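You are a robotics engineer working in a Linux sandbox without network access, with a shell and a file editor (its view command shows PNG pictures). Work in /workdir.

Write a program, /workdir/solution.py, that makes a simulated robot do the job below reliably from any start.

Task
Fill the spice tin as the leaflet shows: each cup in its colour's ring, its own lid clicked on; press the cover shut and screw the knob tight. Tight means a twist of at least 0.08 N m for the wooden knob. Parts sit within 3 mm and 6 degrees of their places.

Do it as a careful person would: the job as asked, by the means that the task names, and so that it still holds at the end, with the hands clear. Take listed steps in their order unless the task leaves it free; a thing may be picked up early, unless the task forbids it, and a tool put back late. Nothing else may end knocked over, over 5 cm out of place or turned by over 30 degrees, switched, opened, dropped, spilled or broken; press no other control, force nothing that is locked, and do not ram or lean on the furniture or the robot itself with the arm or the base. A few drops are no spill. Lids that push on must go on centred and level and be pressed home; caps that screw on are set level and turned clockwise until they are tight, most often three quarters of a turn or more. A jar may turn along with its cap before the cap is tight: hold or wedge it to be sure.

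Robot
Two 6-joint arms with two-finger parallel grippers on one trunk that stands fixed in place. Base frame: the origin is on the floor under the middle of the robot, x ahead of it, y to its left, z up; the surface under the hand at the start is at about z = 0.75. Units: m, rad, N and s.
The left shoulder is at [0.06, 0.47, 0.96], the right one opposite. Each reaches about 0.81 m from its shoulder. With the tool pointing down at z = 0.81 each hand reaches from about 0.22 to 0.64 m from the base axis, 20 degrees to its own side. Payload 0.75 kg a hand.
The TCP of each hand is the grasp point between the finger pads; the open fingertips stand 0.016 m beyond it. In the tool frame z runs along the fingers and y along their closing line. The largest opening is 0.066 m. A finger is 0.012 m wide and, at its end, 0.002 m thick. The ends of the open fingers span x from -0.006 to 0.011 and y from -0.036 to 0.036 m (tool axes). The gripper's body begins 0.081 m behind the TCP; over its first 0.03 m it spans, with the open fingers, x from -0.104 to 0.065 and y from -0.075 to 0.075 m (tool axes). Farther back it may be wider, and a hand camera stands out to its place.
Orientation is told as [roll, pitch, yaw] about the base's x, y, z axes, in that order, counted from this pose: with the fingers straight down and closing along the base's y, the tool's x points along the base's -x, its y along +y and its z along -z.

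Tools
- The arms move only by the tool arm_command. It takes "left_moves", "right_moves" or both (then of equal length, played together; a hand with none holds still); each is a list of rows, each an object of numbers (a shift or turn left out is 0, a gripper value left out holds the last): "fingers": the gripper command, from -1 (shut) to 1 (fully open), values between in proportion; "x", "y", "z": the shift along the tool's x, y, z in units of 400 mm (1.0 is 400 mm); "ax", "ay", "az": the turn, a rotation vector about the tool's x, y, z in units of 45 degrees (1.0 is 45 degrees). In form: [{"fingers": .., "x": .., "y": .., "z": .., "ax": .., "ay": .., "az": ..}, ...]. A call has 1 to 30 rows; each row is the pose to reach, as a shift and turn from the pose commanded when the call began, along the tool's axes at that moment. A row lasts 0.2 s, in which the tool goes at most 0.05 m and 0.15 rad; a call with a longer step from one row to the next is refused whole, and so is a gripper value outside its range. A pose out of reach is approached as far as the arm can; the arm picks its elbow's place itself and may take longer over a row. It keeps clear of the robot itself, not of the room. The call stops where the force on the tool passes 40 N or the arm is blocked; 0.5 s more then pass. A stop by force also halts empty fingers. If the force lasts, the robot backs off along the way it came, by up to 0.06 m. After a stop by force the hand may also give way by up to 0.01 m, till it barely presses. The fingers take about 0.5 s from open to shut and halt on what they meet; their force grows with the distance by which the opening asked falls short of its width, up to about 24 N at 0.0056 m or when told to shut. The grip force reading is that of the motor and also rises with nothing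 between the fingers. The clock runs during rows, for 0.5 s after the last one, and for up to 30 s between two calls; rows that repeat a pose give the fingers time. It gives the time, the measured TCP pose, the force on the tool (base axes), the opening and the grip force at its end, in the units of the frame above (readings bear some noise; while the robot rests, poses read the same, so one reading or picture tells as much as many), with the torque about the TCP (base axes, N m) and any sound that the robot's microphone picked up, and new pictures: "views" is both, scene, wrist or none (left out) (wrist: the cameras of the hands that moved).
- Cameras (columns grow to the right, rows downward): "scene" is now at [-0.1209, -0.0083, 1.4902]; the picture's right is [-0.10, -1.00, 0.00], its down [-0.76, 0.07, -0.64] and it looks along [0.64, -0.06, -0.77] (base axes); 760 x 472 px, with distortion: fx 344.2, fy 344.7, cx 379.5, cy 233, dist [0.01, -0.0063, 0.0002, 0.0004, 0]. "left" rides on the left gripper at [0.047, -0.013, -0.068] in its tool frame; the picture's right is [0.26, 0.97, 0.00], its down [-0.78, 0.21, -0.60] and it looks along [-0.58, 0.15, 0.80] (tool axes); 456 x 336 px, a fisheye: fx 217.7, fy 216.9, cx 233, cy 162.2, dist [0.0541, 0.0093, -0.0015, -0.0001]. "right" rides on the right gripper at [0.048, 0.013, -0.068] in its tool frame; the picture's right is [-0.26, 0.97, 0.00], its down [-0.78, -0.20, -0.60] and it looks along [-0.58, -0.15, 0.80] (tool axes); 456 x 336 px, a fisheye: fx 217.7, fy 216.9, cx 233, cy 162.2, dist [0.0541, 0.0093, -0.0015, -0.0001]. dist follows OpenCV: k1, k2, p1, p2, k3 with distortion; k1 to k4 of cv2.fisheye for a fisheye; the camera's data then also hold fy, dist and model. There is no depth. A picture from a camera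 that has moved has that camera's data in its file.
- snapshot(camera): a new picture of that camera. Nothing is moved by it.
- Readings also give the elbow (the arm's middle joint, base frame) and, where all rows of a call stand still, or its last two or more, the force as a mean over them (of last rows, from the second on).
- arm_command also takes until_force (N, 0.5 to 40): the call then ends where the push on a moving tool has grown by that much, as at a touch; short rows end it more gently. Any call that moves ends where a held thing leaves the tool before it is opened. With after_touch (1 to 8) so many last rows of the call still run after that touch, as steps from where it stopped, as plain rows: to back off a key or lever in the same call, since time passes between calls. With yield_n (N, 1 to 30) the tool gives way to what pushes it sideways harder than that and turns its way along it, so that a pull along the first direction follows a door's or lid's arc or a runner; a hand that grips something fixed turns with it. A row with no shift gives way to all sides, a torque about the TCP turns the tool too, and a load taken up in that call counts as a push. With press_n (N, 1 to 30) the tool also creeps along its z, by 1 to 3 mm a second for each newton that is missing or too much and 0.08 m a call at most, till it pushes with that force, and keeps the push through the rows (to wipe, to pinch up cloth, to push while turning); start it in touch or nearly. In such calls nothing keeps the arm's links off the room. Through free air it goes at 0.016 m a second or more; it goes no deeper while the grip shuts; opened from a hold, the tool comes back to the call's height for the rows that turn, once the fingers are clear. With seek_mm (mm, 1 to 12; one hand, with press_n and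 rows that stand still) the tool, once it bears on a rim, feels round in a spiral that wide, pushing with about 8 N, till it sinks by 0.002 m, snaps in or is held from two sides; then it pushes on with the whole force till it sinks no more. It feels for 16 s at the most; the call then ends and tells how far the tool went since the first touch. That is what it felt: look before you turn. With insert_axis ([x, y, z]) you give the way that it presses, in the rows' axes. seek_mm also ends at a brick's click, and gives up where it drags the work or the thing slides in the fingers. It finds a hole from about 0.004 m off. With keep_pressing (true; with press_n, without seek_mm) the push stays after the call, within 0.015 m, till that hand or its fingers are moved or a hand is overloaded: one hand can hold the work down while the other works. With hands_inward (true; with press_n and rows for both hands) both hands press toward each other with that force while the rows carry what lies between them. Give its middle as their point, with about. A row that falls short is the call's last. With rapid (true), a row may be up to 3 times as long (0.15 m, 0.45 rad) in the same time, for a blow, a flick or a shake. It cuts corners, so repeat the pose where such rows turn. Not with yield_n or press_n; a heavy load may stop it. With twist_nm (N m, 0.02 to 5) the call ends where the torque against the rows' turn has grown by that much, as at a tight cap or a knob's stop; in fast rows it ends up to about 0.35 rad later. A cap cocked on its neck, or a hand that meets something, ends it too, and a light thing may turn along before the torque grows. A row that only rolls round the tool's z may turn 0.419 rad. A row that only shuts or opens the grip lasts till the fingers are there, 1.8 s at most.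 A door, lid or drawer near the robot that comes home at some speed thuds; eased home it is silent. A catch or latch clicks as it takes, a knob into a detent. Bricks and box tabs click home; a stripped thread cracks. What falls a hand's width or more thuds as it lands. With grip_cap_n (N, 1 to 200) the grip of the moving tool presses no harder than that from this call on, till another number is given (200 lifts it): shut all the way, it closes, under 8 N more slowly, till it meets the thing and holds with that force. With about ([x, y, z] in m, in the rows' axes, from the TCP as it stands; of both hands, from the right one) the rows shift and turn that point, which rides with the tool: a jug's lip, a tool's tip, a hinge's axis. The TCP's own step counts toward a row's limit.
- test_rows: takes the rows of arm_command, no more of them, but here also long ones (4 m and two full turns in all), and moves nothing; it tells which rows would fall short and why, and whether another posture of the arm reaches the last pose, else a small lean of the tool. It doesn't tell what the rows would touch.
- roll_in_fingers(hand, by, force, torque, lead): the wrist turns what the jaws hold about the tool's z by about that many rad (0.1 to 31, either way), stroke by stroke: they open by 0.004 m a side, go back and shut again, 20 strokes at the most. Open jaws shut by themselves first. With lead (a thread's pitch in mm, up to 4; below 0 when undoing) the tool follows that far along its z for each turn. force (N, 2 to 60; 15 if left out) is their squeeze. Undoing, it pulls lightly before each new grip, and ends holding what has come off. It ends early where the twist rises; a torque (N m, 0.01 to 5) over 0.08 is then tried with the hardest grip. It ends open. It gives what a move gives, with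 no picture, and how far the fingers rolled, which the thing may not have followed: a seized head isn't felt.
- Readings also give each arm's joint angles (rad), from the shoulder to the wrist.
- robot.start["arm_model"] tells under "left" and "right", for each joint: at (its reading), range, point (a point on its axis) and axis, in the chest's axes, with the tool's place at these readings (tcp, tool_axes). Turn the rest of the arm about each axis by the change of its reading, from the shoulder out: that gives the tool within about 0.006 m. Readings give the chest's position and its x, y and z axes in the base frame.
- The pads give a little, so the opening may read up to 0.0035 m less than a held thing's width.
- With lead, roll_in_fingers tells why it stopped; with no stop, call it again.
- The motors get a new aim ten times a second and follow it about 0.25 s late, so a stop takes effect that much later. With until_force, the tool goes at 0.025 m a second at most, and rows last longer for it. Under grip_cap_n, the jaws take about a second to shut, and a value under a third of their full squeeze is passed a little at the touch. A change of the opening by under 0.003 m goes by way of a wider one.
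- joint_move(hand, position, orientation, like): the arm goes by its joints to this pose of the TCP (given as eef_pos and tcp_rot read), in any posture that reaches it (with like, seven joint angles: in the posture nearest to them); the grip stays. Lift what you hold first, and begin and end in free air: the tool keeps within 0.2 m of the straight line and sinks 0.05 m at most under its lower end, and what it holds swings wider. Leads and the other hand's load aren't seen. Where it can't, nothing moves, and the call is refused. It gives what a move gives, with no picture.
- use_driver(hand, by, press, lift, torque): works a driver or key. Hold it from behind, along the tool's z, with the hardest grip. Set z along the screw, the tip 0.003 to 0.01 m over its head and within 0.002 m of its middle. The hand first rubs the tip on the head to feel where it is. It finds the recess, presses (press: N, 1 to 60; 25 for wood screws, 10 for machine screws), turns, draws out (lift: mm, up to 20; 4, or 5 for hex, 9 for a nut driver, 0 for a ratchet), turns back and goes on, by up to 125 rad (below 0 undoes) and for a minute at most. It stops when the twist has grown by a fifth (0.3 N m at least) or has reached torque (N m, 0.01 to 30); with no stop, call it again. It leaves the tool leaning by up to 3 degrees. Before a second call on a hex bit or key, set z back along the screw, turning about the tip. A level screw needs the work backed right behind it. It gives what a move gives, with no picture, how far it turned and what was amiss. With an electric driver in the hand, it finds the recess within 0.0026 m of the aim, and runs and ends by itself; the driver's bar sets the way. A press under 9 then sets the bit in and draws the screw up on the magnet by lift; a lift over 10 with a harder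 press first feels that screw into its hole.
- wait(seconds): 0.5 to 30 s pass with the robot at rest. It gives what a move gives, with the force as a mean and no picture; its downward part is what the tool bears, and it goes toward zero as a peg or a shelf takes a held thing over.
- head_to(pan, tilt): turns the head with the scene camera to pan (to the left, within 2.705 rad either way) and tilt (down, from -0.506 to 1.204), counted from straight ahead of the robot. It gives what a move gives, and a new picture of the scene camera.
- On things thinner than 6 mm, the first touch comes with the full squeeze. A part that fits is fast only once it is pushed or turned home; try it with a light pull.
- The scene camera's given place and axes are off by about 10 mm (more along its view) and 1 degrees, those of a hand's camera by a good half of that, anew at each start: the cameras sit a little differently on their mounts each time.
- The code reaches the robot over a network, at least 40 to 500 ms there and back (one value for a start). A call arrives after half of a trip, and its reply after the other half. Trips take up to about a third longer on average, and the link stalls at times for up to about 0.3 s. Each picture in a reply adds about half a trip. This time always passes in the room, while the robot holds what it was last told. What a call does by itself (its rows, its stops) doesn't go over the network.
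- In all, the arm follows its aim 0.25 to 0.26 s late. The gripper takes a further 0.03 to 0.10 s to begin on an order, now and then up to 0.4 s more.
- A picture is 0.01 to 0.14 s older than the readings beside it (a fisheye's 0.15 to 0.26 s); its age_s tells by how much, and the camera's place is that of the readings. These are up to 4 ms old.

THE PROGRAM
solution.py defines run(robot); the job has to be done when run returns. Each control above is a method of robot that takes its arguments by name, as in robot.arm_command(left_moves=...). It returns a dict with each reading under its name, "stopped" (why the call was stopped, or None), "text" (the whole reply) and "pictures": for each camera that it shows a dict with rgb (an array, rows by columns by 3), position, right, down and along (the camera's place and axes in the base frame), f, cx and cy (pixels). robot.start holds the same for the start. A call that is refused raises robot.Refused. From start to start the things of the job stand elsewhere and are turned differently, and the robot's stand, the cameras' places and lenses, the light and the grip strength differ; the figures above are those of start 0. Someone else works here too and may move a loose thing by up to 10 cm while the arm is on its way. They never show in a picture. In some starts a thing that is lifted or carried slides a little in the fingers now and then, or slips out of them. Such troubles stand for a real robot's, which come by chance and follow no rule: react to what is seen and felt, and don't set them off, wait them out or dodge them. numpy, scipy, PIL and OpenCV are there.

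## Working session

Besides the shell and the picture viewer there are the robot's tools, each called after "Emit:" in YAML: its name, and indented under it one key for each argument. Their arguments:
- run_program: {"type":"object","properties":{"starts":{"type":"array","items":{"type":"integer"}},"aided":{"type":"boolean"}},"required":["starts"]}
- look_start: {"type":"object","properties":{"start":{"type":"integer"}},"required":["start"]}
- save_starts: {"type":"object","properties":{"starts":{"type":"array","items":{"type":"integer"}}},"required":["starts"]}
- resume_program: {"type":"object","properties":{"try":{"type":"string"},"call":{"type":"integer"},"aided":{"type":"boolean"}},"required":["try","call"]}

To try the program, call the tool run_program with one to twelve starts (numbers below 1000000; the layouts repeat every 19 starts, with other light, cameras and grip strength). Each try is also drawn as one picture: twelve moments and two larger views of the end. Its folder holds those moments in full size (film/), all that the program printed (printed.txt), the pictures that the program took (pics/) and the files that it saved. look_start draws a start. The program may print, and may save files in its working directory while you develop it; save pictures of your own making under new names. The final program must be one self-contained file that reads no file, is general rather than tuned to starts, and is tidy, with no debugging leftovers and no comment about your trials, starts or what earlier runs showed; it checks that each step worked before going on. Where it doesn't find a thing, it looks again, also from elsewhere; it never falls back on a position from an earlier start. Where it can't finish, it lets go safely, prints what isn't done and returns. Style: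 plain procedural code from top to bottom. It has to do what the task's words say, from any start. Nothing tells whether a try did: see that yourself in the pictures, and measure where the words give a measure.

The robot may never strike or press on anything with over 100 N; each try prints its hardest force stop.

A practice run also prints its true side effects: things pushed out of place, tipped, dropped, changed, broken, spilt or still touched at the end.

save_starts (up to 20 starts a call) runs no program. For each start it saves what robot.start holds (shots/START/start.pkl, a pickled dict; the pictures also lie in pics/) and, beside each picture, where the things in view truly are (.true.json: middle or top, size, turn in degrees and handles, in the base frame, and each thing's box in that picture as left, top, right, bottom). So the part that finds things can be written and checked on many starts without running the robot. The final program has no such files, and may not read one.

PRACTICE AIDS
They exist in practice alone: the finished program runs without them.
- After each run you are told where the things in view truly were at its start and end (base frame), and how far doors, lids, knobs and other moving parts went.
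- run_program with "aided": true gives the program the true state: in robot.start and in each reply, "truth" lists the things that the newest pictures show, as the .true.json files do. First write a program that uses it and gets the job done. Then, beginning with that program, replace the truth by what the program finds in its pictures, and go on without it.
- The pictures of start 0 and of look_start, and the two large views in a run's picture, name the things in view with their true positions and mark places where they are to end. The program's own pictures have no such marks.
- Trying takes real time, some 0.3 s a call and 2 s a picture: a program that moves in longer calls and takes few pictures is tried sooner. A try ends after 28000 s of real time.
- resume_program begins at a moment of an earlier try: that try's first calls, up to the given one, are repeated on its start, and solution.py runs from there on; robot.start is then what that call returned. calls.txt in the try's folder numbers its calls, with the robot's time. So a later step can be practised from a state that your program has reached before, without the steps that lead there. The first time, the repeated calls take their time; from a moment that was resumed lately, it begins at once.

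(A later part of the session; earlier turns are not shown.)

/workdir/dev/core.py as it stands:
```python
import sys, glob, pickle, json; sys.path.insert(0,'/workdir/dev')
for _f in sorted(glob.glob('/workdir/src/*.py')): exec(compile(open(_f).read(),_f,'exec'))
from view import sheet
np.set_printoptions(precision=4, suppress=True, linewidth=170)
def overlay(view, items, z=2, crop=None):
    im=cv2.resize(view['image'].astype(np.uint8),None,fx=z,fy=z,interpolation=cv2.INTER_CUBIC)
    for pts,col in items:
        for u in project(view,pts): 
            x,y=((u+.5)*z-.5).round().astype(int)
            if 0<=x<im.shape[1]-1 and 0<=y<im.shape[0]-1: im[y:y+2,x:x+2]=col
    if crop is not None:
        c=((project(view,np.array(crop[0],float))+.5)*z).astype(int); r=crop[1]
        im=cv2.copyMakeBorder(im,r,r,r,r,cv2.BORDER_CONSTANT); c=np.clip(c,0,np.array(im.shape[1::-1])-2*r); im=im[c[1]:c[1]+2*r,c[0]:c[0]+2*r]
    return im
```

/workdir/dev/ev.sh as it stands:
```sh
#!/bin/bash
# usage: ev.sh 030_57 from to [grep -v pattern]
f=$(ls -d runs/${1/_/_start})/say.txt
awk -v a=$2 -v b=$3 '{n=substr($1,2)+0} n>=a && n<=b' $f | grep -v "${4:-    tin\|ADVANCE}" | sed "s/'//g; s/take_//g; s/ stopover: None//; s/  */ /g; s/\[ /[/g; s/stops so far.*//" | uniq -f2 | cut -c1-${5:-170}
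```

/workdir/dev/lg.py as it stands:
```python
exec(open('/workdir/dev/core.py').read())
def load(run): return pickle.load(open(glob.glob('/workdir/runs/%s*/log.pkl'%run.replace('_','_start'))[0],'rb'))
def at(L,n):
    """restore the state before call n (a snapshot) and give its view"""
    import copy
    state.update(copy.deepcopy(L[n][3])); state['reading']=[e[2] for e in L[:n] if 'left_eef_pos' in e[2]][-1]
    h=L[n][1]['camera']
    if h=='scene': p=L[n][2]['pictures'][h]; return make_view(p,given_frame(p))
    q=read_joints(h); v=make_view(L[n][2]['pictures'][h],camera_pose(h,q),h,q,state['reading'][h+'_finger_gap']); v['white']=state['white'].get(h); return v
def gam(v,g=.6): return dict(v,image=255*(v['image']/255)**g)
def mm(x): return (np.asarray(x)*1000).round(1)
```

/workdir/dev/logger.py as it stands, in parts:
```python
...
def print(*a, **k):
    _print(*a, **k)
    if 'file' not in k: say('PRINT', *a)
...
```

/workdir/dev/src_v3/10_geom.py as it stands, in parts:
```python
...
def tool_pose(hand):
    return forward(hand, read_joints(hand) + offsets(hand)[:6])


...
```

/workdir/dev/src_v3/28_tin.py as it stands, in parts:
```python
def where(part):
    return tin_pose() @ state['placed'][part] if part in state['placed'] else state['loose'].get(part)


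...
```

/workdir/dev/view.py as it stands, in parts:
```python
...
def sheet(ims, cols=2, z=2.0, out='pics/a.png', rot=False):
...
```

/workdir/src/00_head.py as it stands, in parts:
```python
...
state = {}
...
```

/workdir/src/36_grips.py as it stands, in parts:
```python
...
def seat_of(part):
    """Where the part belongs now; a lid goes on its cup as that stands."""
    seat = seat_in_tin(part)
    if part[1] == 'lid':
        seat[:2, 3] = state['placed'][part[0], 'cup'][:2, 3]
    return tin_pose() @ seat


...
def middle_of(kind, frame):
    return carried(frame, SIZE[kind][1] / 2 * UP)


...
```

View /workdir/pics/a.png

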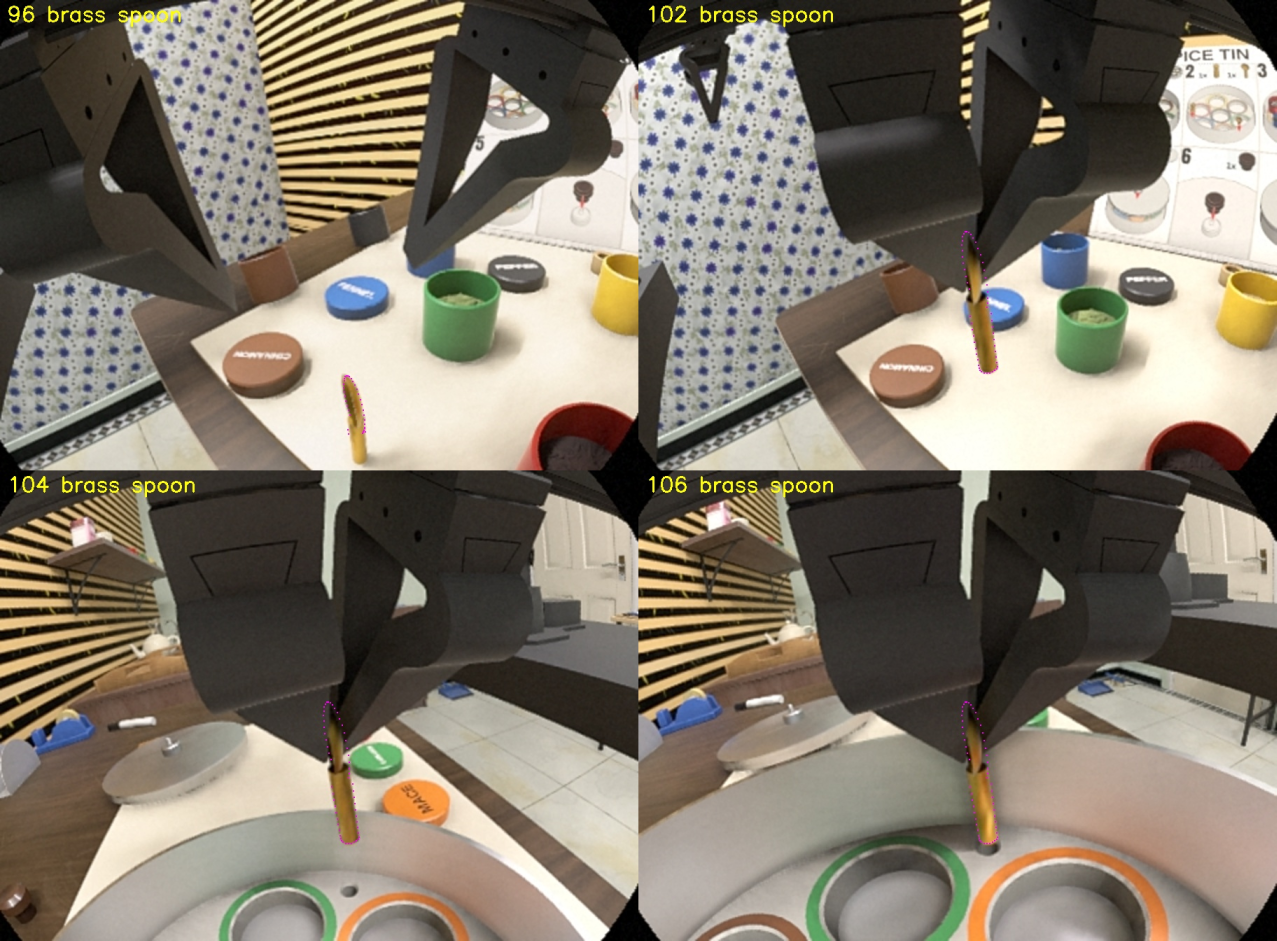

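```bash
cd /workdir && for s in 57 59 60 61 63 64 65 66 68 69 74; do echo "== $s"; grep -h "PRINT\|   !\|NEW" runs/030_start$s/say.txt | grep -v "heard: snap\b.\{0,12\}$" | sed "s/'//g; s/  */ /g; s/\[ /[/g; s/stops so far.*//" | cut -c1-150 | head -14; done
```

```text
== 57
[61 154] in hand brass-pestle NEW 0.91/0.62 61 slid [-2.2 -1. 3.6 10.1 -12.3 -4.6] near [0.2 0.1 0.2 2. -0.8 -0.1] gap 13.0
[89 207] in hand brass-spoon NEW 0.70/0.29 23 slid [-1.4 0.6 1.1 -8.5 -2.4 8.7] gap 3.1
[125 268] in hand black-cup NEW 0.84/0.34 41 slid [4.5 -0.6 -2.2 -1.2 143. 4.8] gap 46.6
[150 313] in hand yellow-cup NEW 0.85/0.61 67 slid [0.3 0.2 1.1 -0.5 16. -0.1] gap 46.3
[178 360] in hand brown-cup NEW 0.79/0.57 60 slid [-1.2 0. 2.9 5.6 -4.3 -3.8] near [0.5 -0.2 0.6 8.2 6.9 -2.2] gap 45.4
[180 366] in hand brown-cup NEW 0.88/0.54 67 slid [-0.2 -0.4 1.1 5. 4.5 -2.8] gap 45.4
[203 406] in hand red-cup NEW 0.89/0.67 74 slid [-1.5 -0.4 2.9 -0.8 5.1 0.5] near [-1.5 -0.1 1.1 -1.7 -7.9 0.5] gap 46.7
[205 411] in hand red-cup NEW 0.91/0.70 75 slid [-0.2 0.8 0.3 -13.8 -1.7 3.4] gap 46.7
[258 510] in hand green-cup NEW 0.85/0.59 70 slid [-0.6 -1. 1.9 14. 3.5 -3.5] gap 46.7
[311 618] PRINT orange cup: it is not where it was
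[345 699] in hand orange-cup NEW 0.76/0.48 57 slid [0.7 0.4 -0. -4. 12.1 2.3] gap 45.5
[392 782] in hand yellow-lid NEW 0.73/0.43 58 slid [-0.3 -0.1 -2.2 -20.1 -31.4 5.7] near [-0.1 -0.3 -0.4 -4.4 1.8 0.7] gap 52.5
[395 791] in hand yellow-lid NEW 0.82/0.62 66 slid [-0.1 -0.2 1.4 13.2 -63.5 -2.7] gap 52.5
[572 1108] in hand steel-cover NEW 0.75/0.39 79 slid [-4.3 1.4 0.7 -50.7 18.9 0.6] near [-0.1 0.7 0.1 -29. 3.1 -0.2] gap 27.3
== 59
[86 165] PRINT brass spoon: the fingers did not get hold of it
[117 220] PRINT brass spoon: it is not where it was
[151 280] PRINT brass spoon: the fingers did not get hold of it
[186 341] PRINT brass spoon: the fingers did not get hold of it
[222 403] PRINT brass spoon: the fingers did not get hold of it
[234 418] PRINT black cup: the fingers did not get hold of it
[390 659] in hand red-cup NEW 0.88/0.64 43 slid [-0.3 -0.5 1.3 3.6 3.3 -1. ] gap 45.4
[547 899] PRINT brown lid: it is not where it was
[582 966] in hand brown-lid NEW 0.88/0.50 71 slid [0.3 -0. -2.6 5.8 -8. -1.1] near [-0.1 0.2 -0.3 5.3 1.4 -0.3] gap 52.2
[585 975] in hand brown-lid NEW 0.95/0.69 79 slid [-0.5 0.3 1.2 -2.2 -4.8 0.8] gap 52.2
[628 1043] in hand red-lid NEW 0.89/0.46 66 slid [-0.3 0. -0.1 -1.2 -47.9 -0.1] gap 52.5
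[667 1092] in hand green-lid NEW 0.85/0.49 68 slid [-2.4 -0.7 2.2 10.7 -64.2 0.5] gap 52.5
[859 1419] ! arm_command stopped in row 12 (right hand): the torque grew by the amount asked; the commanded pose is now the measured one stopped in ro
[864 1428] PRINT The tin is filled, shut and screwed tight.
== 60
[62 139] in hand brass-spoon NEW 0.70/0.45 23 slid [-0.3 -0.5 1. 0.2 0.1 -2.6] gap 3.0
[83 166] in hand black-cup NEW 0.96/0.76 74 slid [-1.3 0.1 0.7 -2.6 -34.3 0.8] near [-1.2 0.2 0.7 -0.6 -5.1 0.3] gap 46.7
[113 208] in hand yellow-cup NEW 0.89/0.62 68 slid [0.1 -0.6 0. 7.7 -0.7 -3.6] gap 46.3
[148 255] in hand brown-cup NEW 0.91/0.58 41 slid [1.2 -0.3 -0.7 6.3 15.9 -3.5] gap 46.1
[209 352] in hand green-cup NEW 0.79/0.45 38 slid [1.5 0.2 -0.4 -3.4 27.7 0.7] gap 46.3
[465 748] in hand steel-cover NEW 0.70/0.47 73 slid [-1.1 0.1 0.5 2. 4.9 -0. ] gap 26.9
[471 757] in hand steel-cover NEW 0.67/0.44 68 slid [-2.8 0.4 0.6 -2.8 12.9 0.9] gap 26.9
[554 906] ! arm_command None heard: pop
[599 1008] ! arm_command stopped in row 4 (right hand): the torque grew by the amount asked; the commanded pose is now the measured one stopped in row
[617 1037] PRINT The tin is filled, shut and screwed tight.
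== 61
[152 259] in hand brown-cup NEW 0.74/0.49 40 slid [0.8 -0.2 0.3 -2.3 -34.9 0.4] gap 47.0
[166 286] in hand red-cup NEW 0.89/0.64 77 slid [0. -0.2 0.9 5.8 4.4 -0.6] gap 46.7
[175 296] in hand red-cup NEW 0.95/0.53 53 slid [1.7 -0.7 -0.2 13.9 35.1 -1.7] gap 46.7
[192 330] in hand green-cup NEW 0.71/0.45 58 slid [-0.1 0.1 1.2 3.8 -3.2 -2.3] gap 47.0
[236 395] in hand orange-cup NEW 0.82/0.60 66 slid [0.3 0.1 1.5 6.2 9.4 -3. ] gap 46.9
[293 479] in hand yellow-lid NEW 0.91/0.59 73 slid [-1.7 -0.4 3. 13.2 -0.3 -0.7] near [-1.5 -0.1 1.1 -4.7 -0.9 -0.4] gap 52.3
[310 512] in hand yellow-lid NEW 0.96/0.57 74 slid [-1.7 0.5 3.6 2. -12.9 0. ] near [-0.9 -0.1 2.1 14.2 11.3 -0.5] gap 52.2
[422 700] in hand green-lid NEW 0.76/0.42 58 slid [-0.5 0.3 -1.4 14.5 -74.9 0.9] gap 52.6
[455 750] in hand blue-lid NEW 0.93/0.61 69 slid [0.2 -0.1 0.3 11.2 28. -0.3] gap 52.2
[530 856] in hand steel-cover NEW 0.66/0.43 66 slid [1. -0.5 0.4 -4.5 -0.3 0.7] gap 27.4
[557 907] PRINT wooden knob: it is not to be found
[580 953] PRINT wooden knob: it is not to be found
[603 999] PRINT wooden knob: it is not to be found
[626 1045] PRINT wooden knob: it is not to be found
== 63
[95 206] PRINT brass spoon: it is not where it was
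[132 272] PRINT brass spoon: the fingers did not get hold of it
[163 329] PRINT brass spoon: it is not where it was
[197 392] PRINT brass spoon: the fingers did not get hold of it
[228 449] PRINT brass spoon: it is not where it was
[236 465] ! arm_command stopped in row 5 (left hand): the held thing left the tool; the commanded pose is now the measured one stopped in row 5 (left 
[236 468] PRINT black cup: it slipped out of the fingers
[303 586] in hand yellow-cup NEW 0.86/0.57 65 slid [0.2 0.2 2.8 -8.9 27.8 5.2] gap 45.2
[313 600] in hand yellow-cup NEW 0.84/0.62 37 slid [-0.2 -0.2 -0.9 3.9 -13.6 -2.1] gap 45.2
[348 673] in hand brown-cup NEW 0.71/0.40 56 slid [-0.8 -0.9 2.5 5.1 -5.9 -1. ] gap 46.4
[408 769] PRINT green cup: it is not to be made out in the fingers
[425 791] PRINT green cup: it is not where it was
[469 872] in hand green-cup NEW 0.81/0.52 38 slid [0.7 -0.4 0.3 6.6 17.7 -2. ] gap 46.0
[501 934] PRINT blue cup: it is not where it was
== 64
[67 150] in hand brass-spoon NEW 0.80/0.55 28 slid [-0.6 -0.2 1.3 3. -2.1 0.3] gap 2.9
[138 266] PRINT brown cup: the fingers did not get hold of it
[184 359] in hand brown-cup NEW 0.85/0.25 40 slid [2.2 -0.3 -1.1 3.8 -20.2 -1.1] gap 45.4
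[199 386] in hand red-cup NEW 0.81/0.47 44 slid [1.1 -0.3 -0.1 -3.3 -1.9 1.6] gap 45.4
[201 387] in hand red-cup NEW 0.88/0.65 66 slid [-1.1 0.3 -0.6 1.2 -5.8 -0.4] gap 45.4
[219 416] in hand green-cup NEW 0.78/0.55 59 slid [0.2 0.2 1.4 8.6 27.4 -4.3] near [0.5 -0. 0.8 2.5 1.7 -0.4] gap 45.6
[311 575] in hand yellow-lid NEW 0.84/0.56 71 slid [-0.9 -0.8 3. 26.9 -64.2 -4. ] gap 51.7
[318 583] ! arm_command None right hand out of reach, approached as far as the arm can: row 1 (row 1: joint 2 at its end (1 is at the shoulder); short
[336 621] in hand brown-lid NEW 0.93/0.15 76 slid [1.5 0.5 2.8 -12.7 35.9 4. ] gap 51.9
[369 676] in hand red-lid NEW 0.88/0.48 42 slid [-1.3 -0.3 0.2 5.6 -34.3 2.5] gap 51.9
[413 760] in hand blue-lid NEW 0.90/0.20 70 slid [0.5 0.1 0.6 -10.7 -4. -0. ] gap 52.4
[478 864] in hand steel-cover NEW 0.76/0.22 84 slid [-1. 0.3 -0.2 -14.3 -18.3 -0.2] gap 27.0
[486 873] in hand steel-cover NEW 0.78/0.32 87 slid [-0.6 0.1 -0.1 -11. -45.8 -0.4] gap 27.2
[495 883] in hand steel-cover NEW 0.77/0.51 85 slid [1.1 0.1 0.2 4.2 5.9 -0.2] gap 27.2
== 65
[79 155] PRINT black cup: it is not where it was
[105 207] PRINT black cup: it is not where it was
[131 258] PRINT black cup: it is not where it was
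[154 302] PRINT black cup: it is not to be found
[180 354] PRINT black cup: it is not where it was
[206 407] PRINT black cup: it is not where it was
[220 432] in hand yellow-cup NEW 0.84/0.53 71 slid [0.1 0.3 1.9 -7.8 13.7 3.3] gap 46.4
[229 441] in hand yellow-cup NEW 1.00/0.75 47 slid [0.5 0.1 -2.2 0.9 -4.8 -0.5] gap 46.4
[244 471] in hand brown-cup NEW 0.81/0.53 63 slid [0. -0.2 0.7 3.6 -0.8 -1.9] gap 46.7
[381 685] in hand yellow-lid NEW 0.95/0.63 74 slid [0.1 -0. 3.3 -9.9 18.4 1.2] near [0.2 0.1 2.1 -11. 11.1 -0.1] gap 52.4
[406 727] in hand brown-lid NEW 0.86/0.63 65 slid [0.2 0.2 0.1 -4.2 -4.1 2.1] gap 52.4
[528 909] in hand steel-cover NEW 0.79/0.58 77 slid [-2.4 -0.2 -0. -6.5 11.7 0.1] gap 27.0
[561 965] ! arm_command None heard: pop
[584 1016] ! arm_command None heard: pop
== 66
[118 200] in hand yellow-cup NEW 0.84/0.57 69 slid [-0.7 -0.9 3.5 5.1 4.9 -1.9] near [-0.6 -0.2 0.8 2.5 -11. -0.5] gap 46.5
[152 248] in hand brown-cup NEW 0.86/0.54 43 slid [0.2 -0.2 0.9 3.9 12. -2.2] gap 46.7
[190 309] in hand green-cup NEW 1.00/0.33 83 slid [1. -0.2 2.5 4.6 35.7 0. ] gap 45.4
[206 342] in hand green-cup NEW 0.77/0.27 64 slid [0.3 -0.2 2.5 1. 6.5 -0.3] gap 46.5
[212 347] in hand green-cup NEW 0.80/0.44 40 slid [1.4 -0.5 -0.2 7.7 33.8 -2.3] gap 46.5
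[284 455] in hand black-lid NEW 0.86/0.38 68 slid [-0. -0.3 -0.3 11.7 -52.4 -1.9] gap 52.2
[304 477] PRINT black lid: it does not sit in its place
[327 520] PRINT black lid: it is not to be found
[350 563] PRINT black lid: it is not to be found
[373 606] PRINT black lid: it is not to be found
[396 648] PRINT black lid: it is not to be found
[419 691] PRINT black lid: it is not to be found
[431 714] in hand yellow-lid NEW 0.88/0.43 72 slid [0.5 -0. 0.5 -4.1 -0.3 0.4] gap 52.1
[518 840] PRINT brown lid: it does not go into its place
== 68
[63 142] in hand brass-spoon NEW 0.89/0.69 32 slid [-0.1 -0.5 1. 10.3 -3.7 -5.6] gap 3.0
[177 326] in hand green-cup NEW 0.97/0.71 78 slid [0. -0.2 0.7 4.9 1.4 -1.5] gap 46.2
[285 506] in hand yellow-lid NEW 0.89/0.67 65 slid [0.1 -0. 0.6 -2.7 6.9 1.2] gap 52.4
[476 868] ! arm_command None heard: pop
[525 984] ! arm_command None heard: pop
[564 1084] PRINT wooden knob: it is not on its stud
[588 1137] PRINT wooden knob: it is not to be found
[611 1187] PRINT wooden knob: it is not to be found
[634 1237] PRINT wooden knob: it is not to be found
[657 1287] PRINT wooden knob: it is not to be found
[680 1337] PRINT wooden knob: it is not to be found
[680 1337] PRINT The tin is filled, shut and screwed tight.
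== 69
[90 181] ! arm_command stopped in row 6 (left hand): the held thing left the tool; the commanded pose is now the measured one stopped in row 6 (left h
[90 183] PRINT black cup: it slipped out of the fingers
[154 298] in hand yellow-cup NEW 0.79/0.43 65 slid [0.1 0.3 3. -8.9 7.1 2.7] gap 46.7
[162 307] in hand yellow-cup NEW 0.98/0.74 49 slid [0.3 -0.2 -2.1 6.7 -9.1 -2.1] gap 46.7
[186 346] in hand brown-cup NEW 0.86/0.39 37 slid [0.9 0. 0.8 4.7 -9.2 -3. ] gap 46.4
[225 407] in hand green-cup NEW 0.75/0.51 58 slid [-0.1 0.8 0.2 -11.3 -0.9 4.8] gap 46.4
[271 480] in hand blue-cup NEW 0.86/0.58 65 slid [-0. 0. -1. 0.6 -8.6 -0.2] gap 46.4
[336 574] ! arm_command None right hand out of reach, approached as far as the arm can: row 3 (row 3: the arm would meet the robots body; short by 0.0
[413 698] in hand red-lid NEW 0.89/0.52 54 slid [-0.3 0.1 -0.4 2.8 -45.9 0. ] gap 52.1
[421 707] in hand red-lid NEW 0.64/0.39 47 slid [-0.6 -0.4 -0.8 -8.5 -3. 0. ] gap 52.1
[464 785] in hand blue-lid NEW 0.99/0.58 73 slid [-1.2 0.3 -0.9 -5.8 -93.4 0.2] near [-0.6 0.3 -1.7 -13.7 -7.6 0.7] gap 52.4
[468 793] in hand blue-lid NEW 0.89/0.62 62 slid [0.7 -0.2 -1.4 -2.1 12.1 0.2] gap 52.4
[509 858] PRINT steel cover: it slipped out of the fingers
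[510 858] ! arm_command stopped in row 1 (right hand): the held thing left the tool; the commanded pose is now the measured one stopped in row 1 (righ
== 74
[72 156] in hand brass-spoon NEW 0.69/0.49 25 slid [-0.3 0.3 0.6 -0. -2. 0.9] gap 3.0
[148 258] in hand brown-cup NEW 0.77/0.46 36 slid [1.4 -0.4 -0.5 8.2 -0. -2.4] gap 45.8
[170 290] in hand red-cup NEW 0.85/0.50 41 slid [-0.1 -0.1 1.2 3.9 8.7 -1.3] gap 46.2
[188 322] in hand green-cup NEW 0.77/0.53 58 slid [-0.1 -0.5 0.2 7.9 -0.8 -3.1] gap 46.7
[195 329] in hand green-cup NEW 0.94/0.44 45 slid [-0.6 0.6 1.3 -7. 2. 2.5] gap 46.7
[233 389] in hand orange-cup NEW 0.85/0.64 67 slid [-0. 0.5 1. -7.4 8.9 2.1] gap 46.7
[275 439] PRINT black lid: it does not sit in its place
[298 485] PRINT black lid: it is not to be found
[321 530] PRINT black lid: it is not to be found
[344 575] PRINT black lid: it is not to be found
[367 620] PRINT black lid: it is not to be found
[390 664] PRINT black lid: it is not to be found
[442 759] in hand brown-lid NEW 0.92/0.59 70 slid [0.2 0.1 0.2 -2.6 -6.9 1.1] gap 52.2
[550 954] in hand orange-lid NEW 0.93/0.61 66 slid [0.2 0. 0. 3.7 -5.1 -2. ] gap 52.2
```

```bash
cd /workdir && python dev/pg3.py 2 6 15 18 | cut -c1-200
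```

```text
take l-0.8:2.1 l-0.7:1.9 l-0.6:1.6 l-0.5:1.4 l-0.4:1.2 l-0.3:0.9 l-0.2:0.7 l-0.1:0.5 l0.0:0.4 l0.1:0.3 l0.2:0.3 l0.3:0.3 l0.4:0.4 l0.5:0.4 l0.6:0.5 l0.7:0.6 l0.8:0.6 l0.9:0.7 l1.0:0.8
seat r-0.7:5.3 r-0.6:2.2 r-0.5:2.0 r-0.4:1.9 r-0.3:2.8 r-0.2:4.2 r-0.1:5.6 r0.1:5.0 r0.2:3.4 r0.3:1.8 r0.4:1.3 r0.5:1.2 r0.6:1.0 r0.7:1.1 r0.8:3.9
sleeve l-0.8:2.1 l-0.7:2.0 l-0.6:2.0 l-0.5:2.0 l0.5:0.8 l0.6:0.6 l0.7:0.7 l0.8:0.7 l0.9:0.8 l1.0:1.0 r-0.8:2.3 r-0.7:2.3 r-0.6:2.1 r0.6:0.8 r0.7:0.8 r0.8:0.8 r0.9:0.9 r1.0:1.1
hole+0.000 r-0.7:5.3 r-0.6:1.8 r-0.5:1.6 r-0.4:1.3 r-0.3:1.5 r-0.2:1.4 r-0.1:1.5 r0.0:1.3 r0.1:0.9 r0.2:0.6 r0.3:0.4 r0.4:0.5 r0.5:0.6 r0.6:0.7 r0.7:0.7 r0.8:3.8
hole+0.006 l0.4:5.3 r-0.7:2.0 r-0.6:1.8 r-0.5:1.6 r-0.4:1.3 r-0.3:1.0 r-0.2:1.4 r-0.1:1.2 r0.0:0.8 r0.1:0.6 r0.2:0.5 r0.3:0.4 r0.4:0.5 r0.5:0.6 r0.6:0.7 r0.7:0.7 r0.8:0.8
mat [ 0.3  -0.05  0.76] l-0.8:2.1 l-0.7:1.8 l-0.6:1.6 l-0.5:1.4 l-0.4:1.1 l-0.3:0.9 l-0.2:0.6 l-0.1:0.4 l0.0:0.3 l0.1:0.1 l0.2:0.2 l0.3:0.2 l0.4:0.3 l0.5:0.4 l0.6:0.5 l0.7:0.6 l0.8:0.6 l0.9:0.7 l1.0:0
mat [0.4  0.   0.76] l-0.8:2.1 l-0.7:1.8 l-0.6:1.6 l-0.5:1.4 l-0.4:1.1 l-0.3:0.9 l-0.2:0.6 l-0.1:0.5 l0.0:0.3 l0.1:0.2 l0.2:0.2 l0.3:0.2 l0.4:0.3 l0.5:0.4 l0.6:0.5 l0.7:0.6 l0.8:0.6 l0.9:0.7 l1.0:0.8 
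mat [0.3  0.11 0.76] l-0.8:2.0 l-0.7:1.8 l-0.6:1.6 l-0.5:1.3 l-0.4:1.1 l-0.3:0.8 l-0.2:0.5 l-0.1:0.3 l0.0:0.0 l0.1:0.1 l0.2:0.2 l0.3:0.3 l0.4:0.3 l0.5:0.4 l0.6:0.5 l0.7:0.6 l0.8:0.7 l0.9:0.8 l1.0:0.9 
mat [ 0.3  -0.11  0.76] l-0.8:2.3 l-0.7:1.8 l-0.6:1.6 l-0.5:1.4 l-0.4:1.2 l-0.3:1.2 l0.3:0.4 l0.4:0.3 l0.5:0.4 l0.6:0.5 l0.7:0.6 l0.8:0.6 l0.9:0.7 l1.0:0.8 r-0.8:2.0 r-0.7:1.8 r-0.6:1.6 r-0.5:1.3 r-0.
take l-0.8:2.1 l-0.7:1.9 l-0.6:1.6 l-0.5:1.4 l-0.4:1.2 l-0.3:0.9 l-0.2:0.6 l-0.1:0.3 l0.0:0.1 l0.1:0.1 l0.2:0.2 l0.3:0.3 l0.4:0.4 l0.5:0.5 l0.6:0.5 l0.7:0.6 l0.8:0.6 l0.9:0.7 l1.0:0.8
seat r-0.7:5.3 r-0.6:2.2 r-0.5:2.0 r-0.4:1.9 r-0.3:2.8 r-0.2:4.2 r-0.1:5.6 r0.1:5.0 r0.2:3.5 r0.3:1.8 r0.4:1.3 r0.5:1.2 r0.6:1.0 r0.7:1.1 r0.8:3.9
sleeve l-0.8:2.1 l-0.7:1.9 l-0.6:1.6 l-0.5:1.5 l-0.4:1.5 l0.4:0.5 l0.5:0.4 l0.6:0.5 l0.7:0.5 l0.8:0.6 l0.9:0.8 l1.0:1.2 r0.8:1.9 r0.9:2.6 r1.0:1.5
hole+0.000 l0.2:5.8 r-0.7:5.3 r-0.6:1.8 r-0.5:1.6 r-0.4:1.3 r-0.3:1.5 r-0.2:1.5 r-0.1:1.5 r0.0:1.3 r0.1:0.8 r0.2:0.6 r0.3:0.4 r0.4:0.5 r0.5:0.6 r0.6:0.7 r0.7:0.7 r0.8:3.8
hole+0.006 l-0.3:5.9 l-0.2:4.1 l0.2:2.7 l0.3:3.8 l0.4:5.1 r-0.7:2.0 r-0.6:1.8 r-0.5:1.6 r-0.4:1.3 r-0.3:1.0 r-0.2:1.4 r-0.1:1.3 r0.0:0.8 r0.1:0.6 r0.2:0.5 r0.3:0.4 r0.4:0.5 r0.5:0.6 r0.6:0.6 r0.7:0.7 
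mat [ 0.3  -0.02  0.76] l-0.8:2.1 l-0.7:1.8 l-0.6:1.6 l-0.5:1.4 l-0.4:1.1 l-0.3:0.8 l-0.2:0.6 l-0.1:0.3 l0.0:0.0 l0.1:0.1 l0.2:0.2 l0.3:0.2 l0.4:0.3 l0.5:0.4 l0.6:0.5 l0.7:0.6 l0.8:0.6 l0.9:0.7 l1.0:0
mat [0.37 0.02 0.76] l-0.8:2.1 l-0.7:1.8 l-0.6:1.6 l-0.5:1.4 l-0.4:1.1 l-0.3:0.8 l-0.2:0.6 l-0.1:0.3 l0.0:0.0 l0.1:0.1 l0.2:0.2 l0.3:0.2 l0.4:0.3 l0.5:0.4 l0.6:0.5 l0.7:0.6 l0.8:0.6 l0.9:0.7 l1.0:0.8 
mat [ 0.3  -0.08  0.76] l-0.8:2.2 l-0.7:1.9 l-0.6:1.6 l-0.5:1.4 l-0.4:1.1 l-0.3:0.9 l-0.2:0.8 l-0.1:0.7 l0.1:0.4 l0.2:0.2 l0.3:0.2 l0.4:0.3 l0.5:0.4 l0.6:0.5 l0.7:0.6 l0.8:0.6 l0.9:0.7 l1.0:0.8 r-0.8:
mat [0.43 0.04 0.76] l-0.8:2.1 l-0.7:1.8 l-0.6:1.6 l-0.5:1.4 l-0.4:1.1 l-0.3:0.9 l-0.2:0.6 l-0.1:0.3 l0.0:0.2 l0.1:0.1 l0.2:0.2 l0.3:0.2 l0.4:0.3 l0.5:0.4 l0.6:0.5 l0.7:0.6 l0.8:0.6 l0.9:0.8 l1.0:2.1 
take l-0.8:2.1 l-0.7:1.9 l-0.6:1.7 l-0.5:1.6 l-0.4:1.4 l-0.3:1.2 l0.3:0.6 l0.4:0.6 l0.5:0.6 l0.6:0.6 l0.7:0.6 l0.8:0.6 l0.9:0.8 l1.0:1.7
seat r-0.7:5.5 r-0.6:2.3 r-0.5:2.0 r-0.4:1.9 r-0.3:2.8 r-0.2:4.2 r-0.1:5.6 r0.1:5.0 r0.2:3.4 r0.3:1.8 r0.4:1.3 r0.5:1.2 r0.6:1.1 r0.7:1.2
sleeve l-0.8:2.2 l-0.7:2.0 l-0.6:2.0 l0.6:0.6 l0.7:0.6 l0.8:0.8 l0.9:0.8 l1.0:0.8
hole+0.000 r-0.7:5.3 r-0.6:1.8 r-0.5:1.6 r-0.4:1.4 r-0.3:1.7 r-0.2:1.7 r-0.1:1.8 r0.1:1.2 r0.2:0.9 r0.3:0.7 r0.4:0.6 r0.5:0.7 r0.6:0.7 r0.7:0.7 r0.8:3.8
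hole+0.006 l0.3:4.2 l0.4:5.2 r-0.7:2.0 r-0.6:1.8 r-0.5:1.6 r-0.4:1.4 r-0.3:1.2 r-0.2:1.6 r-0.1:1.7 r0.1:1.0 r0.2:0.7 r0.3:0.6 r0.4:0.6 r0.5:0.7 r0.6:0.7 r0.7:0.7 r0.8:0.8
mat [ 0.35 -0.09  0.76] l-0.8:2.1 l-0.7:1.9 l-0.6:1.6 l-0.5:1.4 l-0.4:1.2 l-0.3:1.2 l0.3:0.4 l0.4:0.3 l0.5:0.4 l0.6:0.5 l0.7:0.6 l0.8:0.6 l0.9:0.7 l1.0:0.8 r-0.8:2.1 r-0.7:1.8 r-0.6:1.6 r-0.5:1.3 r-0.
mat [0.45 0.04 0.76] l-0.8:2.1 l-0.7:1.8 l-0.6:1.6 l-0.5:1.4 l-0.4:1.1 l-0.3:0.9 l-0.2:0.6 l-0.1:0.5 l0.0:0.3 l0.1:0.2 l0.2:0.2 l0.3:0.2 l0.4:0.3 l0.5:0.4 l0.6:0.5 l0.7:0.6 l0.8:0.6 l0.9:0.8 l1.0:5.5 
mat [0.35 0.14 0.76] l-0.8:2.1 l-0.7:1.8 l-0.6:1.6 l-0.5:1.3 l-0.4:1.1 l-0.3:0.8 l-0.2:0.5 l-0.1:0.3 l0.0:0.0 l0.1:0.1 l0.2:0.2 l0.3:0.2 l0.4:0.3 l0.5:0.4 l0.6:0.5 l0.7:0.6 l0.8:0.7 l0.9:0.8 l1.0:0.9 
mat [ 0.35 -0.15  0.76] l-0.8:2.1 l-0.7:1.9 l-0.6:1.9 l-0.5:1.9 l0.5:0.7 l0.6:0.5 l0.7:0.6 l0.8:0.7 l0.9:0.7 l1.0:0.8 r-0.8:2.1 r-0.7:1.8 r-0.6:1.6 r-0.5:1.3 r-0.4:1.1 r-0.3:0.8 r-0.2:0.5 r-0.1:0.3 r0
take l-0.8:2.1 l-0.7:1.9 l-0.6:1.6 l-0.5:1.4 l-0.4:1.2 l-0.3:0.9 l-0.2:0.6 l-0.1:0.3 l0.0:0.0 l0.1:0.1 l0.2:0.2 l0.3:0.3 l0.4:0.4 l0.5:0.4 l0.6:0.5 l0.7:0.6 l0.8:0.7 l0.9:0.8 l1.0:1.0
seat r-0.7:5.3 r-0.6:2.2 r-0.5:2.0 r-0.4:1.9 r-0.3:2.8 r-0.2:4.2 r-0.1:5.6 r0.1:5.0 r0.2:3.5 r0.3:1.8 r0.4:1.3 r0.5:1.2 r0.6:1.1 r0.7:1.1 r0.8:4.0
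sleeve l-0.8:2.3 l-0.7:1.9 l-0.6:1.7 l-0.5:1.5 l-0.4:1.5 l0.4:0.5 l0.5:0.4 l0.6:0.5 l0.7:0.6 l0.8:0.6 l0.9:0.8 l1.0:1.2 r-0.8:2.4 r-0.7:2.0 r-0.6:1.7 r-0.5:1.6 r-0.4:1.6 r0.4:0.6 r0.5:0.5 r0.6:0.5 r0.
hole+0.000 r-0.7:5.3 r-0.6:1.8 r-0.5:1.6 r-0.4:1.3 r-0.3:1.5 r-0.2:1.5 r-0.1:1.5 r0.0:1.3 r0.1:0.8 r0.2:0.6 r0.3:0.4 r0.4:0.5 r0.5:0.6 r0.6:0.7 r0.7:0.7 r0.8:3.8
hole+0.006 l0.3:4.0 l0.4:5.1 r-0.7:2.0 r-0.6:1.8 r-0.5:1.6 r-0.4:1.3 r-0.3:1.0 r-0.2:1.4 r-0.1:1.2 r0.0:0.8 r0.1:0.6 r0.2:0.5 r0.3:0.4 r0.4:0.5 r0.5:0.6 r0.6:0.7 r0.7:0.7 r0.8:0.8
mat [ 0.25 -0.06  0.76] l-0.8:2.1 l-0.7:1.8 l-0.6:1.6 l-0.5:1.4 l-0.4:1.1 l-0.3:0.8 l-0.2:0.6 l-0.1:0.3 l0.0:0.1 l0.1:0.1 l0.2:0.2 l0.3:0.2 l0.4:0.3 l0.5:0.4 l0.6:0.5 l0.7:0.6 l0.8:0.6 l0.9:0.8 l1.0:4
mat [ 0.25 -0.12  0.76] l-0.8:2.3 l-0.7:1.9 l-0.6:1.6 l-0.5:1.4 l-0.4:1.2 l-0.3:1.1 l-0.2:1.0 l0.2:0.5 l0.3:0.3 l0.4:0.3 l0.5:0.4 l0.6:0.5 l0.7:0.6 l0.8:0.7 l0.9:0.8 l1.0:2.9 r-0.8:2.2 r-0.7:1.8 r-0.6
mat [0.36 0.08 0.76] l-0.8:2.1 l-0.7:1.8 l-0.6:1.6 l-0.5:1.4 l-0.4:1.1 l-0.3:0.8 l-0.2:0.5 l-0.1:0.3 l0.0:0.0 l0.1:0.1 l0.2:0.2 l0.3:0.2 l0.4:0.3 l0.5:0.4 l0.6:0.5 l0.7:0.6 l0.8:0.6 l0.9:0.7 l1.0:1.2 
mat [0.25 0.15 0.76] l-0.8:2.0 l-0.7:1.8 l-0.6:1.6 l-0.5:1.3 l-0.4:1.1 l-0.3:0.8 l-0.2:0.5 l-0.1:0.3 l0.0:0.0 l0.1:0.1 l0.2:0.2 l0.3:0.3 l0.4:0.3 l0.5:0.4 l0.6:0.5 l0.7:0.6 l0.8:0.7 l0.9:0.8 l1.0:0.9 
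```

```bash
cd /workdir && cat > dev/tr.py <<'E'
exec(open('/workdir/dev/lg.py').read())
L=load(sys.argv[1]); name=sys.argv[2].split('-')
for n in range(int(sys.argv[3]),int(sys.argv[4])+1):
    r=L[n][2]
    if L[n][0]=='snapshot': continue
    h='left' if 'left_moves' in L[n][1] else 'right'
    t=[x for x in r.get('truth',[]) or [] if x['name'].split()[0]==name[0] and x['name'].split()[-1]==name[1]]
    state.update(L[n+1][3]); state['reading']=r
    print(n,h[0],len(L[n][1].get(h+'_moves',[])),'%.1f'%r['clock'],'tool',mm(tool_pose(h)[:3,3]),'gap',mm(r[h+'_finger_gap']),'Fz',r[h+'_contact_force'][2],[(x['centre'],x.get('tilt')) for x in t],r.get('heard') or '')
E
dev/ev.sh 030_59 60 86 | tail -14; python dev/tr.py 030_59 brass-spoon 68 84; dev/ev.sh 030_63 76 95 | head -12;  python dev/tr.py 030_63 brass-spoon 82 93
```

```text
[68 134] held seat [-421. 164.7 73.7] tilt [-5.3 11.8]
[69 138] travel left [0.298 0.103 0.896] room 45.2 err [0.7 -0.8 -2.1 1.1 0.9 12.3]
[70 138] in hand brass-spoon KEPT 0.58/0.52 19 slid [-0.7 -0.5 0.1 10. -3.3 4.5] gap 3.2
[70 138] held seat [-342.9 -106.9 72.3] tilt [1.1 0.9]
[75 144] set down tool [297. 99.9 866.5] F [-1.2, -0.8, -4.1] T [-0.09, 0.01, -0.02] gap 17.0
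[75 144] PLAN brass-spoon {cost: 1.53, hand: right, lean: 0.6, cost: 0.48, yaw: -3.14, leave_yaw: 0.0,}
[76 149] travel left [0.32 0.47 1. ] room 42.1 err [-3.1 1.9 -0.4 -1.7 6.2 4.5]
[77 154] travel right [0.299 0.098 0.867] room 35.7 err [5.4 0. 3.5 -1.3 -5.1 -10.9]
[78 154] locate brass-spoon False 0.43 16 col 0.84 moved [4. -10.6 0. ] tilt [-0.4 -0.2] vs truth [3.9 -18.1 -0.2] 0
[78 154] MAP brass-spoon 0.42 [-141. 250.]
[78 154] PLAN brass-spoon {cost: 1.59, hand: right, lean: 0.4, cost: 0.31, yaw: -3.14, leave_yaw: 0.0,}
[79 158] travel right [0.304 0.078 0.868] room 36.3 err [3.6 1.1 1.3 9.9 -5.2 9.5]
[80 158] locate brass-spoon True 0.62 24 col 0.53 moved [-8. 8.9 0. ] tilt [-0. -0.] vs truth [-1.4 -20.2 -0.3] 0
[86 165] PRINT brass spoon: the fingers did not get hold of it
69 l 16 137.7 tool [298.2 101.9 893.8] gap 3.2 Fz -2.6 [([0.299, 0.109, 0.863], 1)] 
71 l 5 139.4 tool [298.6 101.8 826.7] gap 3.2 Fz 2.0 [([0.3, 0.109, 0.796], 0)] 
72 l 5 141.0 tool [296.7 102.1 817.1] gap 3.2 Fz 4.1 [([0.297, 0.109, 0.786], 1)] 
73 l 2 142.0 tool [296.7 102.2 817.1] gap 3.2 Fz 2.5 [([0.297, 0.109, 0.786], 1)] 
74 l 2 143.2 tool [296.7 102.3 817. ] gap 17.0 Fz 1.1 [([0.297, 0.109, 0.786], 0)] 
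75 l 4 144.5 tool [297.   99.9 866.5] gap 17.0 Fz -4.1 [([0.297, 0.109, 0.786], 0)] 
76 l 19 148.9 tool [316.9 471.9 999.6] gap 17.0 Fz -2.1 [([0.297, 0.109, 0.786], 0)] 
77 r 24 154.3 tool [304.5  97.6 870.9] gap 65.9 Fz 1.1 [([0.297, 0.109, 0.786], 0)] 
79 r 12 157.5 tool [307.2  78.8 869.3] gap 65.9 Fz -1.7 [([0.297, 0.109, 0.786], 0)] 
81 r 3 158.9 tool [295.4  87.8 844.5] gap 17.0 Fz 2.4 [([0.297, 0.109, 0.786], 0)] 
82 r 4 160.2 tool [293.6  87.4 821.4] gap 17.0 Fz 2.8 [([0.297, 0.109, 0.786], 0)] 
83 r 2 161.2 tool [295.8  86.  816.6] gap 17.0 Fz 1.8 [([0.297, 0.109, 0.786], 0)] 
84 r 2 162.4 tool [297.2  86.8 816.8] gap 0.0 Fz 1.8 [([0.273, 0.135, 0.753], 90)] 
[77 170] grasped brass-spoon tool [574.2 244.3 819.2] F [-0.8, 0.06, 2.06] T [-0.04, 0.04, -0.14] gap 3.0
[79 172] in hand brass-spoon KEPT 0.85/0.85 29 slid [-0.9 1.3 1. -25.7 4.6 -6.7] near [-0.6 1.1 -0. -23.2 -0.3 -3. ] gap 3.0
[79 172] held seat [-423.6 161.5 71.5] tilt [5.6 27. ]
[80 178] travel left [0.306 -0.019 0.899] room 41.4 err [0.8 2.2 0.5 1.6 -2.4 -0.1]
[81 178] in hand brass-spoon KEPT 0.56/0.53 19 slid [-0.2 0.2 0.3 -5.1 0.3 -4.3] gap 3.0
[81 178] held seat [-165.9 -106.6 74.9] tilt [1.6 -2.4]
[86 188] set down tool [304.2 -16.2 867. ] F [0.6, 0.3, -4.9] T [-0.08, -0.06, -0.03] gap 17.1
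[86 188] PLAN brass-spoon {cost: 1.53, hand: right, lean: 0.6, cost: 0.48, yaw: 0.0, leave_yaw: 0.0,}
[87 193] travel left [0.32 0.47 1. ] room 39.2 err [0.4 -1.9 -2.2 -1.7 5.5 -9.2]
[88 198] travel right [0.308 -0.022 0.869] room 35.7 err [0.5 -3.3 -1.8 -5.1 -0.7 5.2]
[89 198] locate brass-spoon True 0.52 15 col 0.52 moved [7.7 -21.2 0. ] tilt [-0. -0.] vs truth [14.3 -20.5 1.7] 0
[89 198] PLAN brass-spoon {cost: 1.61, hand: right, lean: 0.4, cost: 0.33, yaw: 0.0, leave_yaw: 0.0,}
82 l 5 180.2 tool [309.  -22.  831.2] gap 3.0 Fz 2.5 [([0.302, -0.022, 0.799], 0)] 
83 l 6 182.3 tool [306.6 -19.2 820.5] gap 3.0 Fz 2.4 [([0.3, -0.019, 0.788], 1)] 
84 l 2 183.5 tool [306.3 -18.9 820.3] gap 3.0 Fz 1.1 [([0.299, -0.019, 0.788], 1)] 
85 l 2 186.0 tool [306.7 -19.9 820.3] gap 17.1 Fz 0.2 [([0.299, -0.019, 0.786], 0)] 
86 l 4 187.5 tool [304.2 -16.2 867. ] gap 17.1 Fz -4.9 [([0.299, -0.019, 0.786], 0)] 
87 l 24 193.1 tool [320.4 468.1 997.8] gap 17.1 Fz -3.8 [([0.299, -0.019, 0.786], 0)] 
88 r 22 198.2 tool [308.4 -25.6 867.6] gap 65.7 Fz 2.0 [([0.299, -0.019, 0.786], 0)] 
90 r 6 200.4 tool [314.3 -40.9 872.4] gap 65.7 Fz 1.9 [([0.299, -0.019, 0.786], 0)] 
92 r 10 203.5 tool [311.2 -34.7 870.1] gap 65.7 Fz 3.2 [([0.299, -0.019, 0.786], 0)] 
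```

```bash
cd /workdir && python dev/tr.py 030_63 black-cup 233 238; python dev/tr.py 030_69 black-cup 87 92;  python dev/tr.py 030_69 steel-cover 505 512; python - <<'E'
exec(open('/workdir/dev/lg.py').read())
L=load('030_69')
print(L[90][2]['text'][:900])
E
```

```text
233 l 4 462.3 tool [493.9 148.5 807. ] gap 61.9 Fz 2.9 [([0.49, 0.15, 0.779], 0)] 
234 l 2 463.4 tool [492.2 150.9 803.8] gap 61.9 Fz 3.5 [([0.49, 0.15, 0.779], 0)] 
235 l 2 465.2 tool [491.9 151.1 802.9] gap 45.2 Fz 3.8 [([0.49, 0.15, 0.779], 0)] 
236 l 5 467.6 tool [492.2 149.9 878.4] gap 0.0 Fz -0.4 [([0.487, 0.136, 0.779], 0)] 
237 l 20 472.3 tool [ 323.8  471.2 1001.2] gap 0.0 Fz -4.2 [([0.487, 0.136, 0.779], 0)] 
87 l 4 178.7 tool [531.  305.2 799.8] gap 61.9 Fz 2.9 [([0.527, 0.307, 0.776], 16)] 
88 l 2 179.7 tool [528.9 306.1 798.5] gap 61.9 Fz -4.1 [([0.527, 0.307, 0.776], 16)] 
89 l 2 180.9 tool [528.9 306.  798.6] gap 46.0 Fz 0.5 [([0.527, 0.307, 0.777], 16)] 
90 l 6 183.0 tool [528.  306.1 881.7] gap 0.0 Fz -0.1 [([0.533, 0.315, 0.775], 13)] 
91 l 13 186.2 tool [321.6 466.6 995.7] gap 0.0 Fz 1.1 [([0.533, 0.315, 0.775], 13)] 
505 r 3 852.4 tool [ 422.2 -507.4  813.6] gap 39.9 Fz 2.7 [] 
506 r 4 853.9 tool [ 421.2 -510.3  789.3] gap 39.9 Fz 3.0 [] 
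507 r 2 854.9 tool [ 420.5 -508.7  788.1] gap 39.9 Fz 2.5 [] 
508 r 2 856.1 tool [ 420.1 -508.8  788.1] gap 27.4 Fz 0.5 [] 
509 r 5 857.8 tool [ 420.1 -506.5  866.3] gap 0.0 Fz -4.0 [] 
510 r 10 858.6 tool [ 420.3 -506.2  868.7] gap 0.0 Fz 2.1 [] 
511 r 10 861.2 tool [ 320.1 -471.4  997.4] gap 0.0 Fz 1.8 [] 
clock: 183.0
left_eef_pos: [0.5266, 0.3081, 0.88]
left_tcp_rot: [-0.07, -0.243, -0.408]
left_contact_force: [-0.7, 0.3, -0.1]
left_wrist_torque: [0.06, 0.0, -0.01]
left_finger_gap: 0.0
left_grasp_force: 25.9
left_joint angles: [0.295, 0.431, 0.0, 1.602, 0.126, 0.88, -0.192]
left_elbow: [0.2321, 0.418, 1.2081]
right_eef_pos: [0.3209, -0.4651, 1.0036]
right_tcp_rot: [0.049, -0.014, 0.031]
right_contact_force: [1.6, 0.8, 0.8]
right_wrist_torque: [0.02, 0.09, 0.08]
right_finger_gap: 0.0201
right_grasp_force: 0.1
right_joint angles: [-0.019, -0.311, 0.0, 2.086, 0.051, 1.356, -0.063]
right_elbow: [0.025, -0.4689, 1.264]
left joints allow a turn about the tool's z of: [2.793, -3.142]
chest position: [0.0001, 0.0001, 0.9601]
chest axes: [[1.0, 0.0, 0.0], [0.0, 1.0, 0.0], [0.0, 0.0, 1.0]]
head pan, tilt: [-0.398, 0.942]
stopped in row 6 (left hand): the held thing left the tool; the commanded pos
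```

```bash
cd /workdir && cat > dev/crop.py <<'E'
exec(open('/workdir/dev/lg.py').read())
# crop.py part radius run n n run n ...
part=tuple(sys.argv[1].split('-')); R=int(sys.argv[2]); ims=[]
for a in sys.argv[3:]:
    if '_' in a: L=load(a); continue
    v=at(L,int(a)); f=where(part)
    if f is None: f=seat_of(part)
    ims.append(overlay(v,[],4,(middle_of(part[1],f),R))[::-1,::-1])
sheet(ims,min(len(ims),4),1)
E
grep -h "locate brass-spoon" runs/030_start{57,60,61,64,65,66,68,69,74}/say.txt | cut -c1-150; python dev/crop.py brass-spoon 190 030_59 78 80 030_63 89 030_72 94 76 030_60 $(grep -m1 "locate brass-spoon" runs/030_start60/say.txt | cut -c2-3) 030_64 $(grep -m1 "locate brass-spoon" runs/030_start64/say.txt | cut -c2-3) 030_68 $(grep -m1 "locate brass-spoon" runs/030_start68/say.txt | cut -c2-3)
```

```text
[80 192]   locate brass-spoon True 0.55 18 col 0.71 moved [ 1.3  3.9 -0.4] tilt [ 0. -0.] vs truth [-5.6 -0.1  0.5] 0
[54 127]   locate brass-spoon True 0.53 18 col 0.43 moved [ 1.4  4.7 -0.4] tilt [ 0. -0.] vs truth [ 2.5 -3.5  1.4] 0
[56 125]   locate brass-spoon False 0.47 15 col 0.63 moved [ 2.9 -1.1  0.6] tilt [0.5 0. ] vs truth [ 5.9 -2.9  1.3] 0
[58 127]   locate brass-spoon False 0.41 14 col 0.57 moved [-5.2  8.8  0. ] tilt [-0.3 -0.1] vs truth [ 5.8 -4.9  1.3] 0
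[60 128]   locate brass-spoon False 0.48 16 col 0.57 moved [-1.3 10.   0. ] tilt [0.5 0. ] vs truth [ 5.7 -3.7  1.3] 0
[62 130]   locate brass-spoon True 0.55 18 col 0.60 moved [-1.3 11.2  0. ] tilt [ 0. -0.] vs truth [ 5.7 -2.5  1.3] 0
[59 135]   locate brass-spoon True 0.61 20 col 0.76 moved [1.3 3.7 0.4] tilt [ 0. -0.] vs truth [-9.5  3.6  1.7] 0
[56 121]   locate brass-spoon True 0.61 20 col 0.70 moved [ 0.5  3.4 -0.1] tilt [-0. -0.] vs truth [ 2.6 -2.3  1.9] 0
[57 121]   locate brass-spoon True 0.72 23 col 0.63 moved [4.8 0.3 0.4] tilt [ 0. -0.] vs truth [-2.5  7.   1.3] 0
[55 128]   locate brass-spoon True 0.50 17 col 0.72 moved [0.3 2.2 0.1] tilt [ 0. -0.] vs truth [-3.7 -0.6  1.3] 0
[58 135]   locate brass-spoon True 0.52 17 col 0.63 moved [ 0.8  1.6 -0.2] tilt [ 0. -0.] vs truth [-0.2 -1.9  0.7] 0
[57 137]   locate brass-spoon False 0.47 16 col 0.70 moved [ 3.5  1.7 -0.5] tilt [0.4 0.1] vs truth [ 1.4 -3.   0.3] 0
[59 139]   locate brass-spoon True 0.69 22 col 0.69 moved [-3.8 14.6  0. ] tilt [ 0. -0.] vs truth [ 1.9 -2.2  0.3] 0
```

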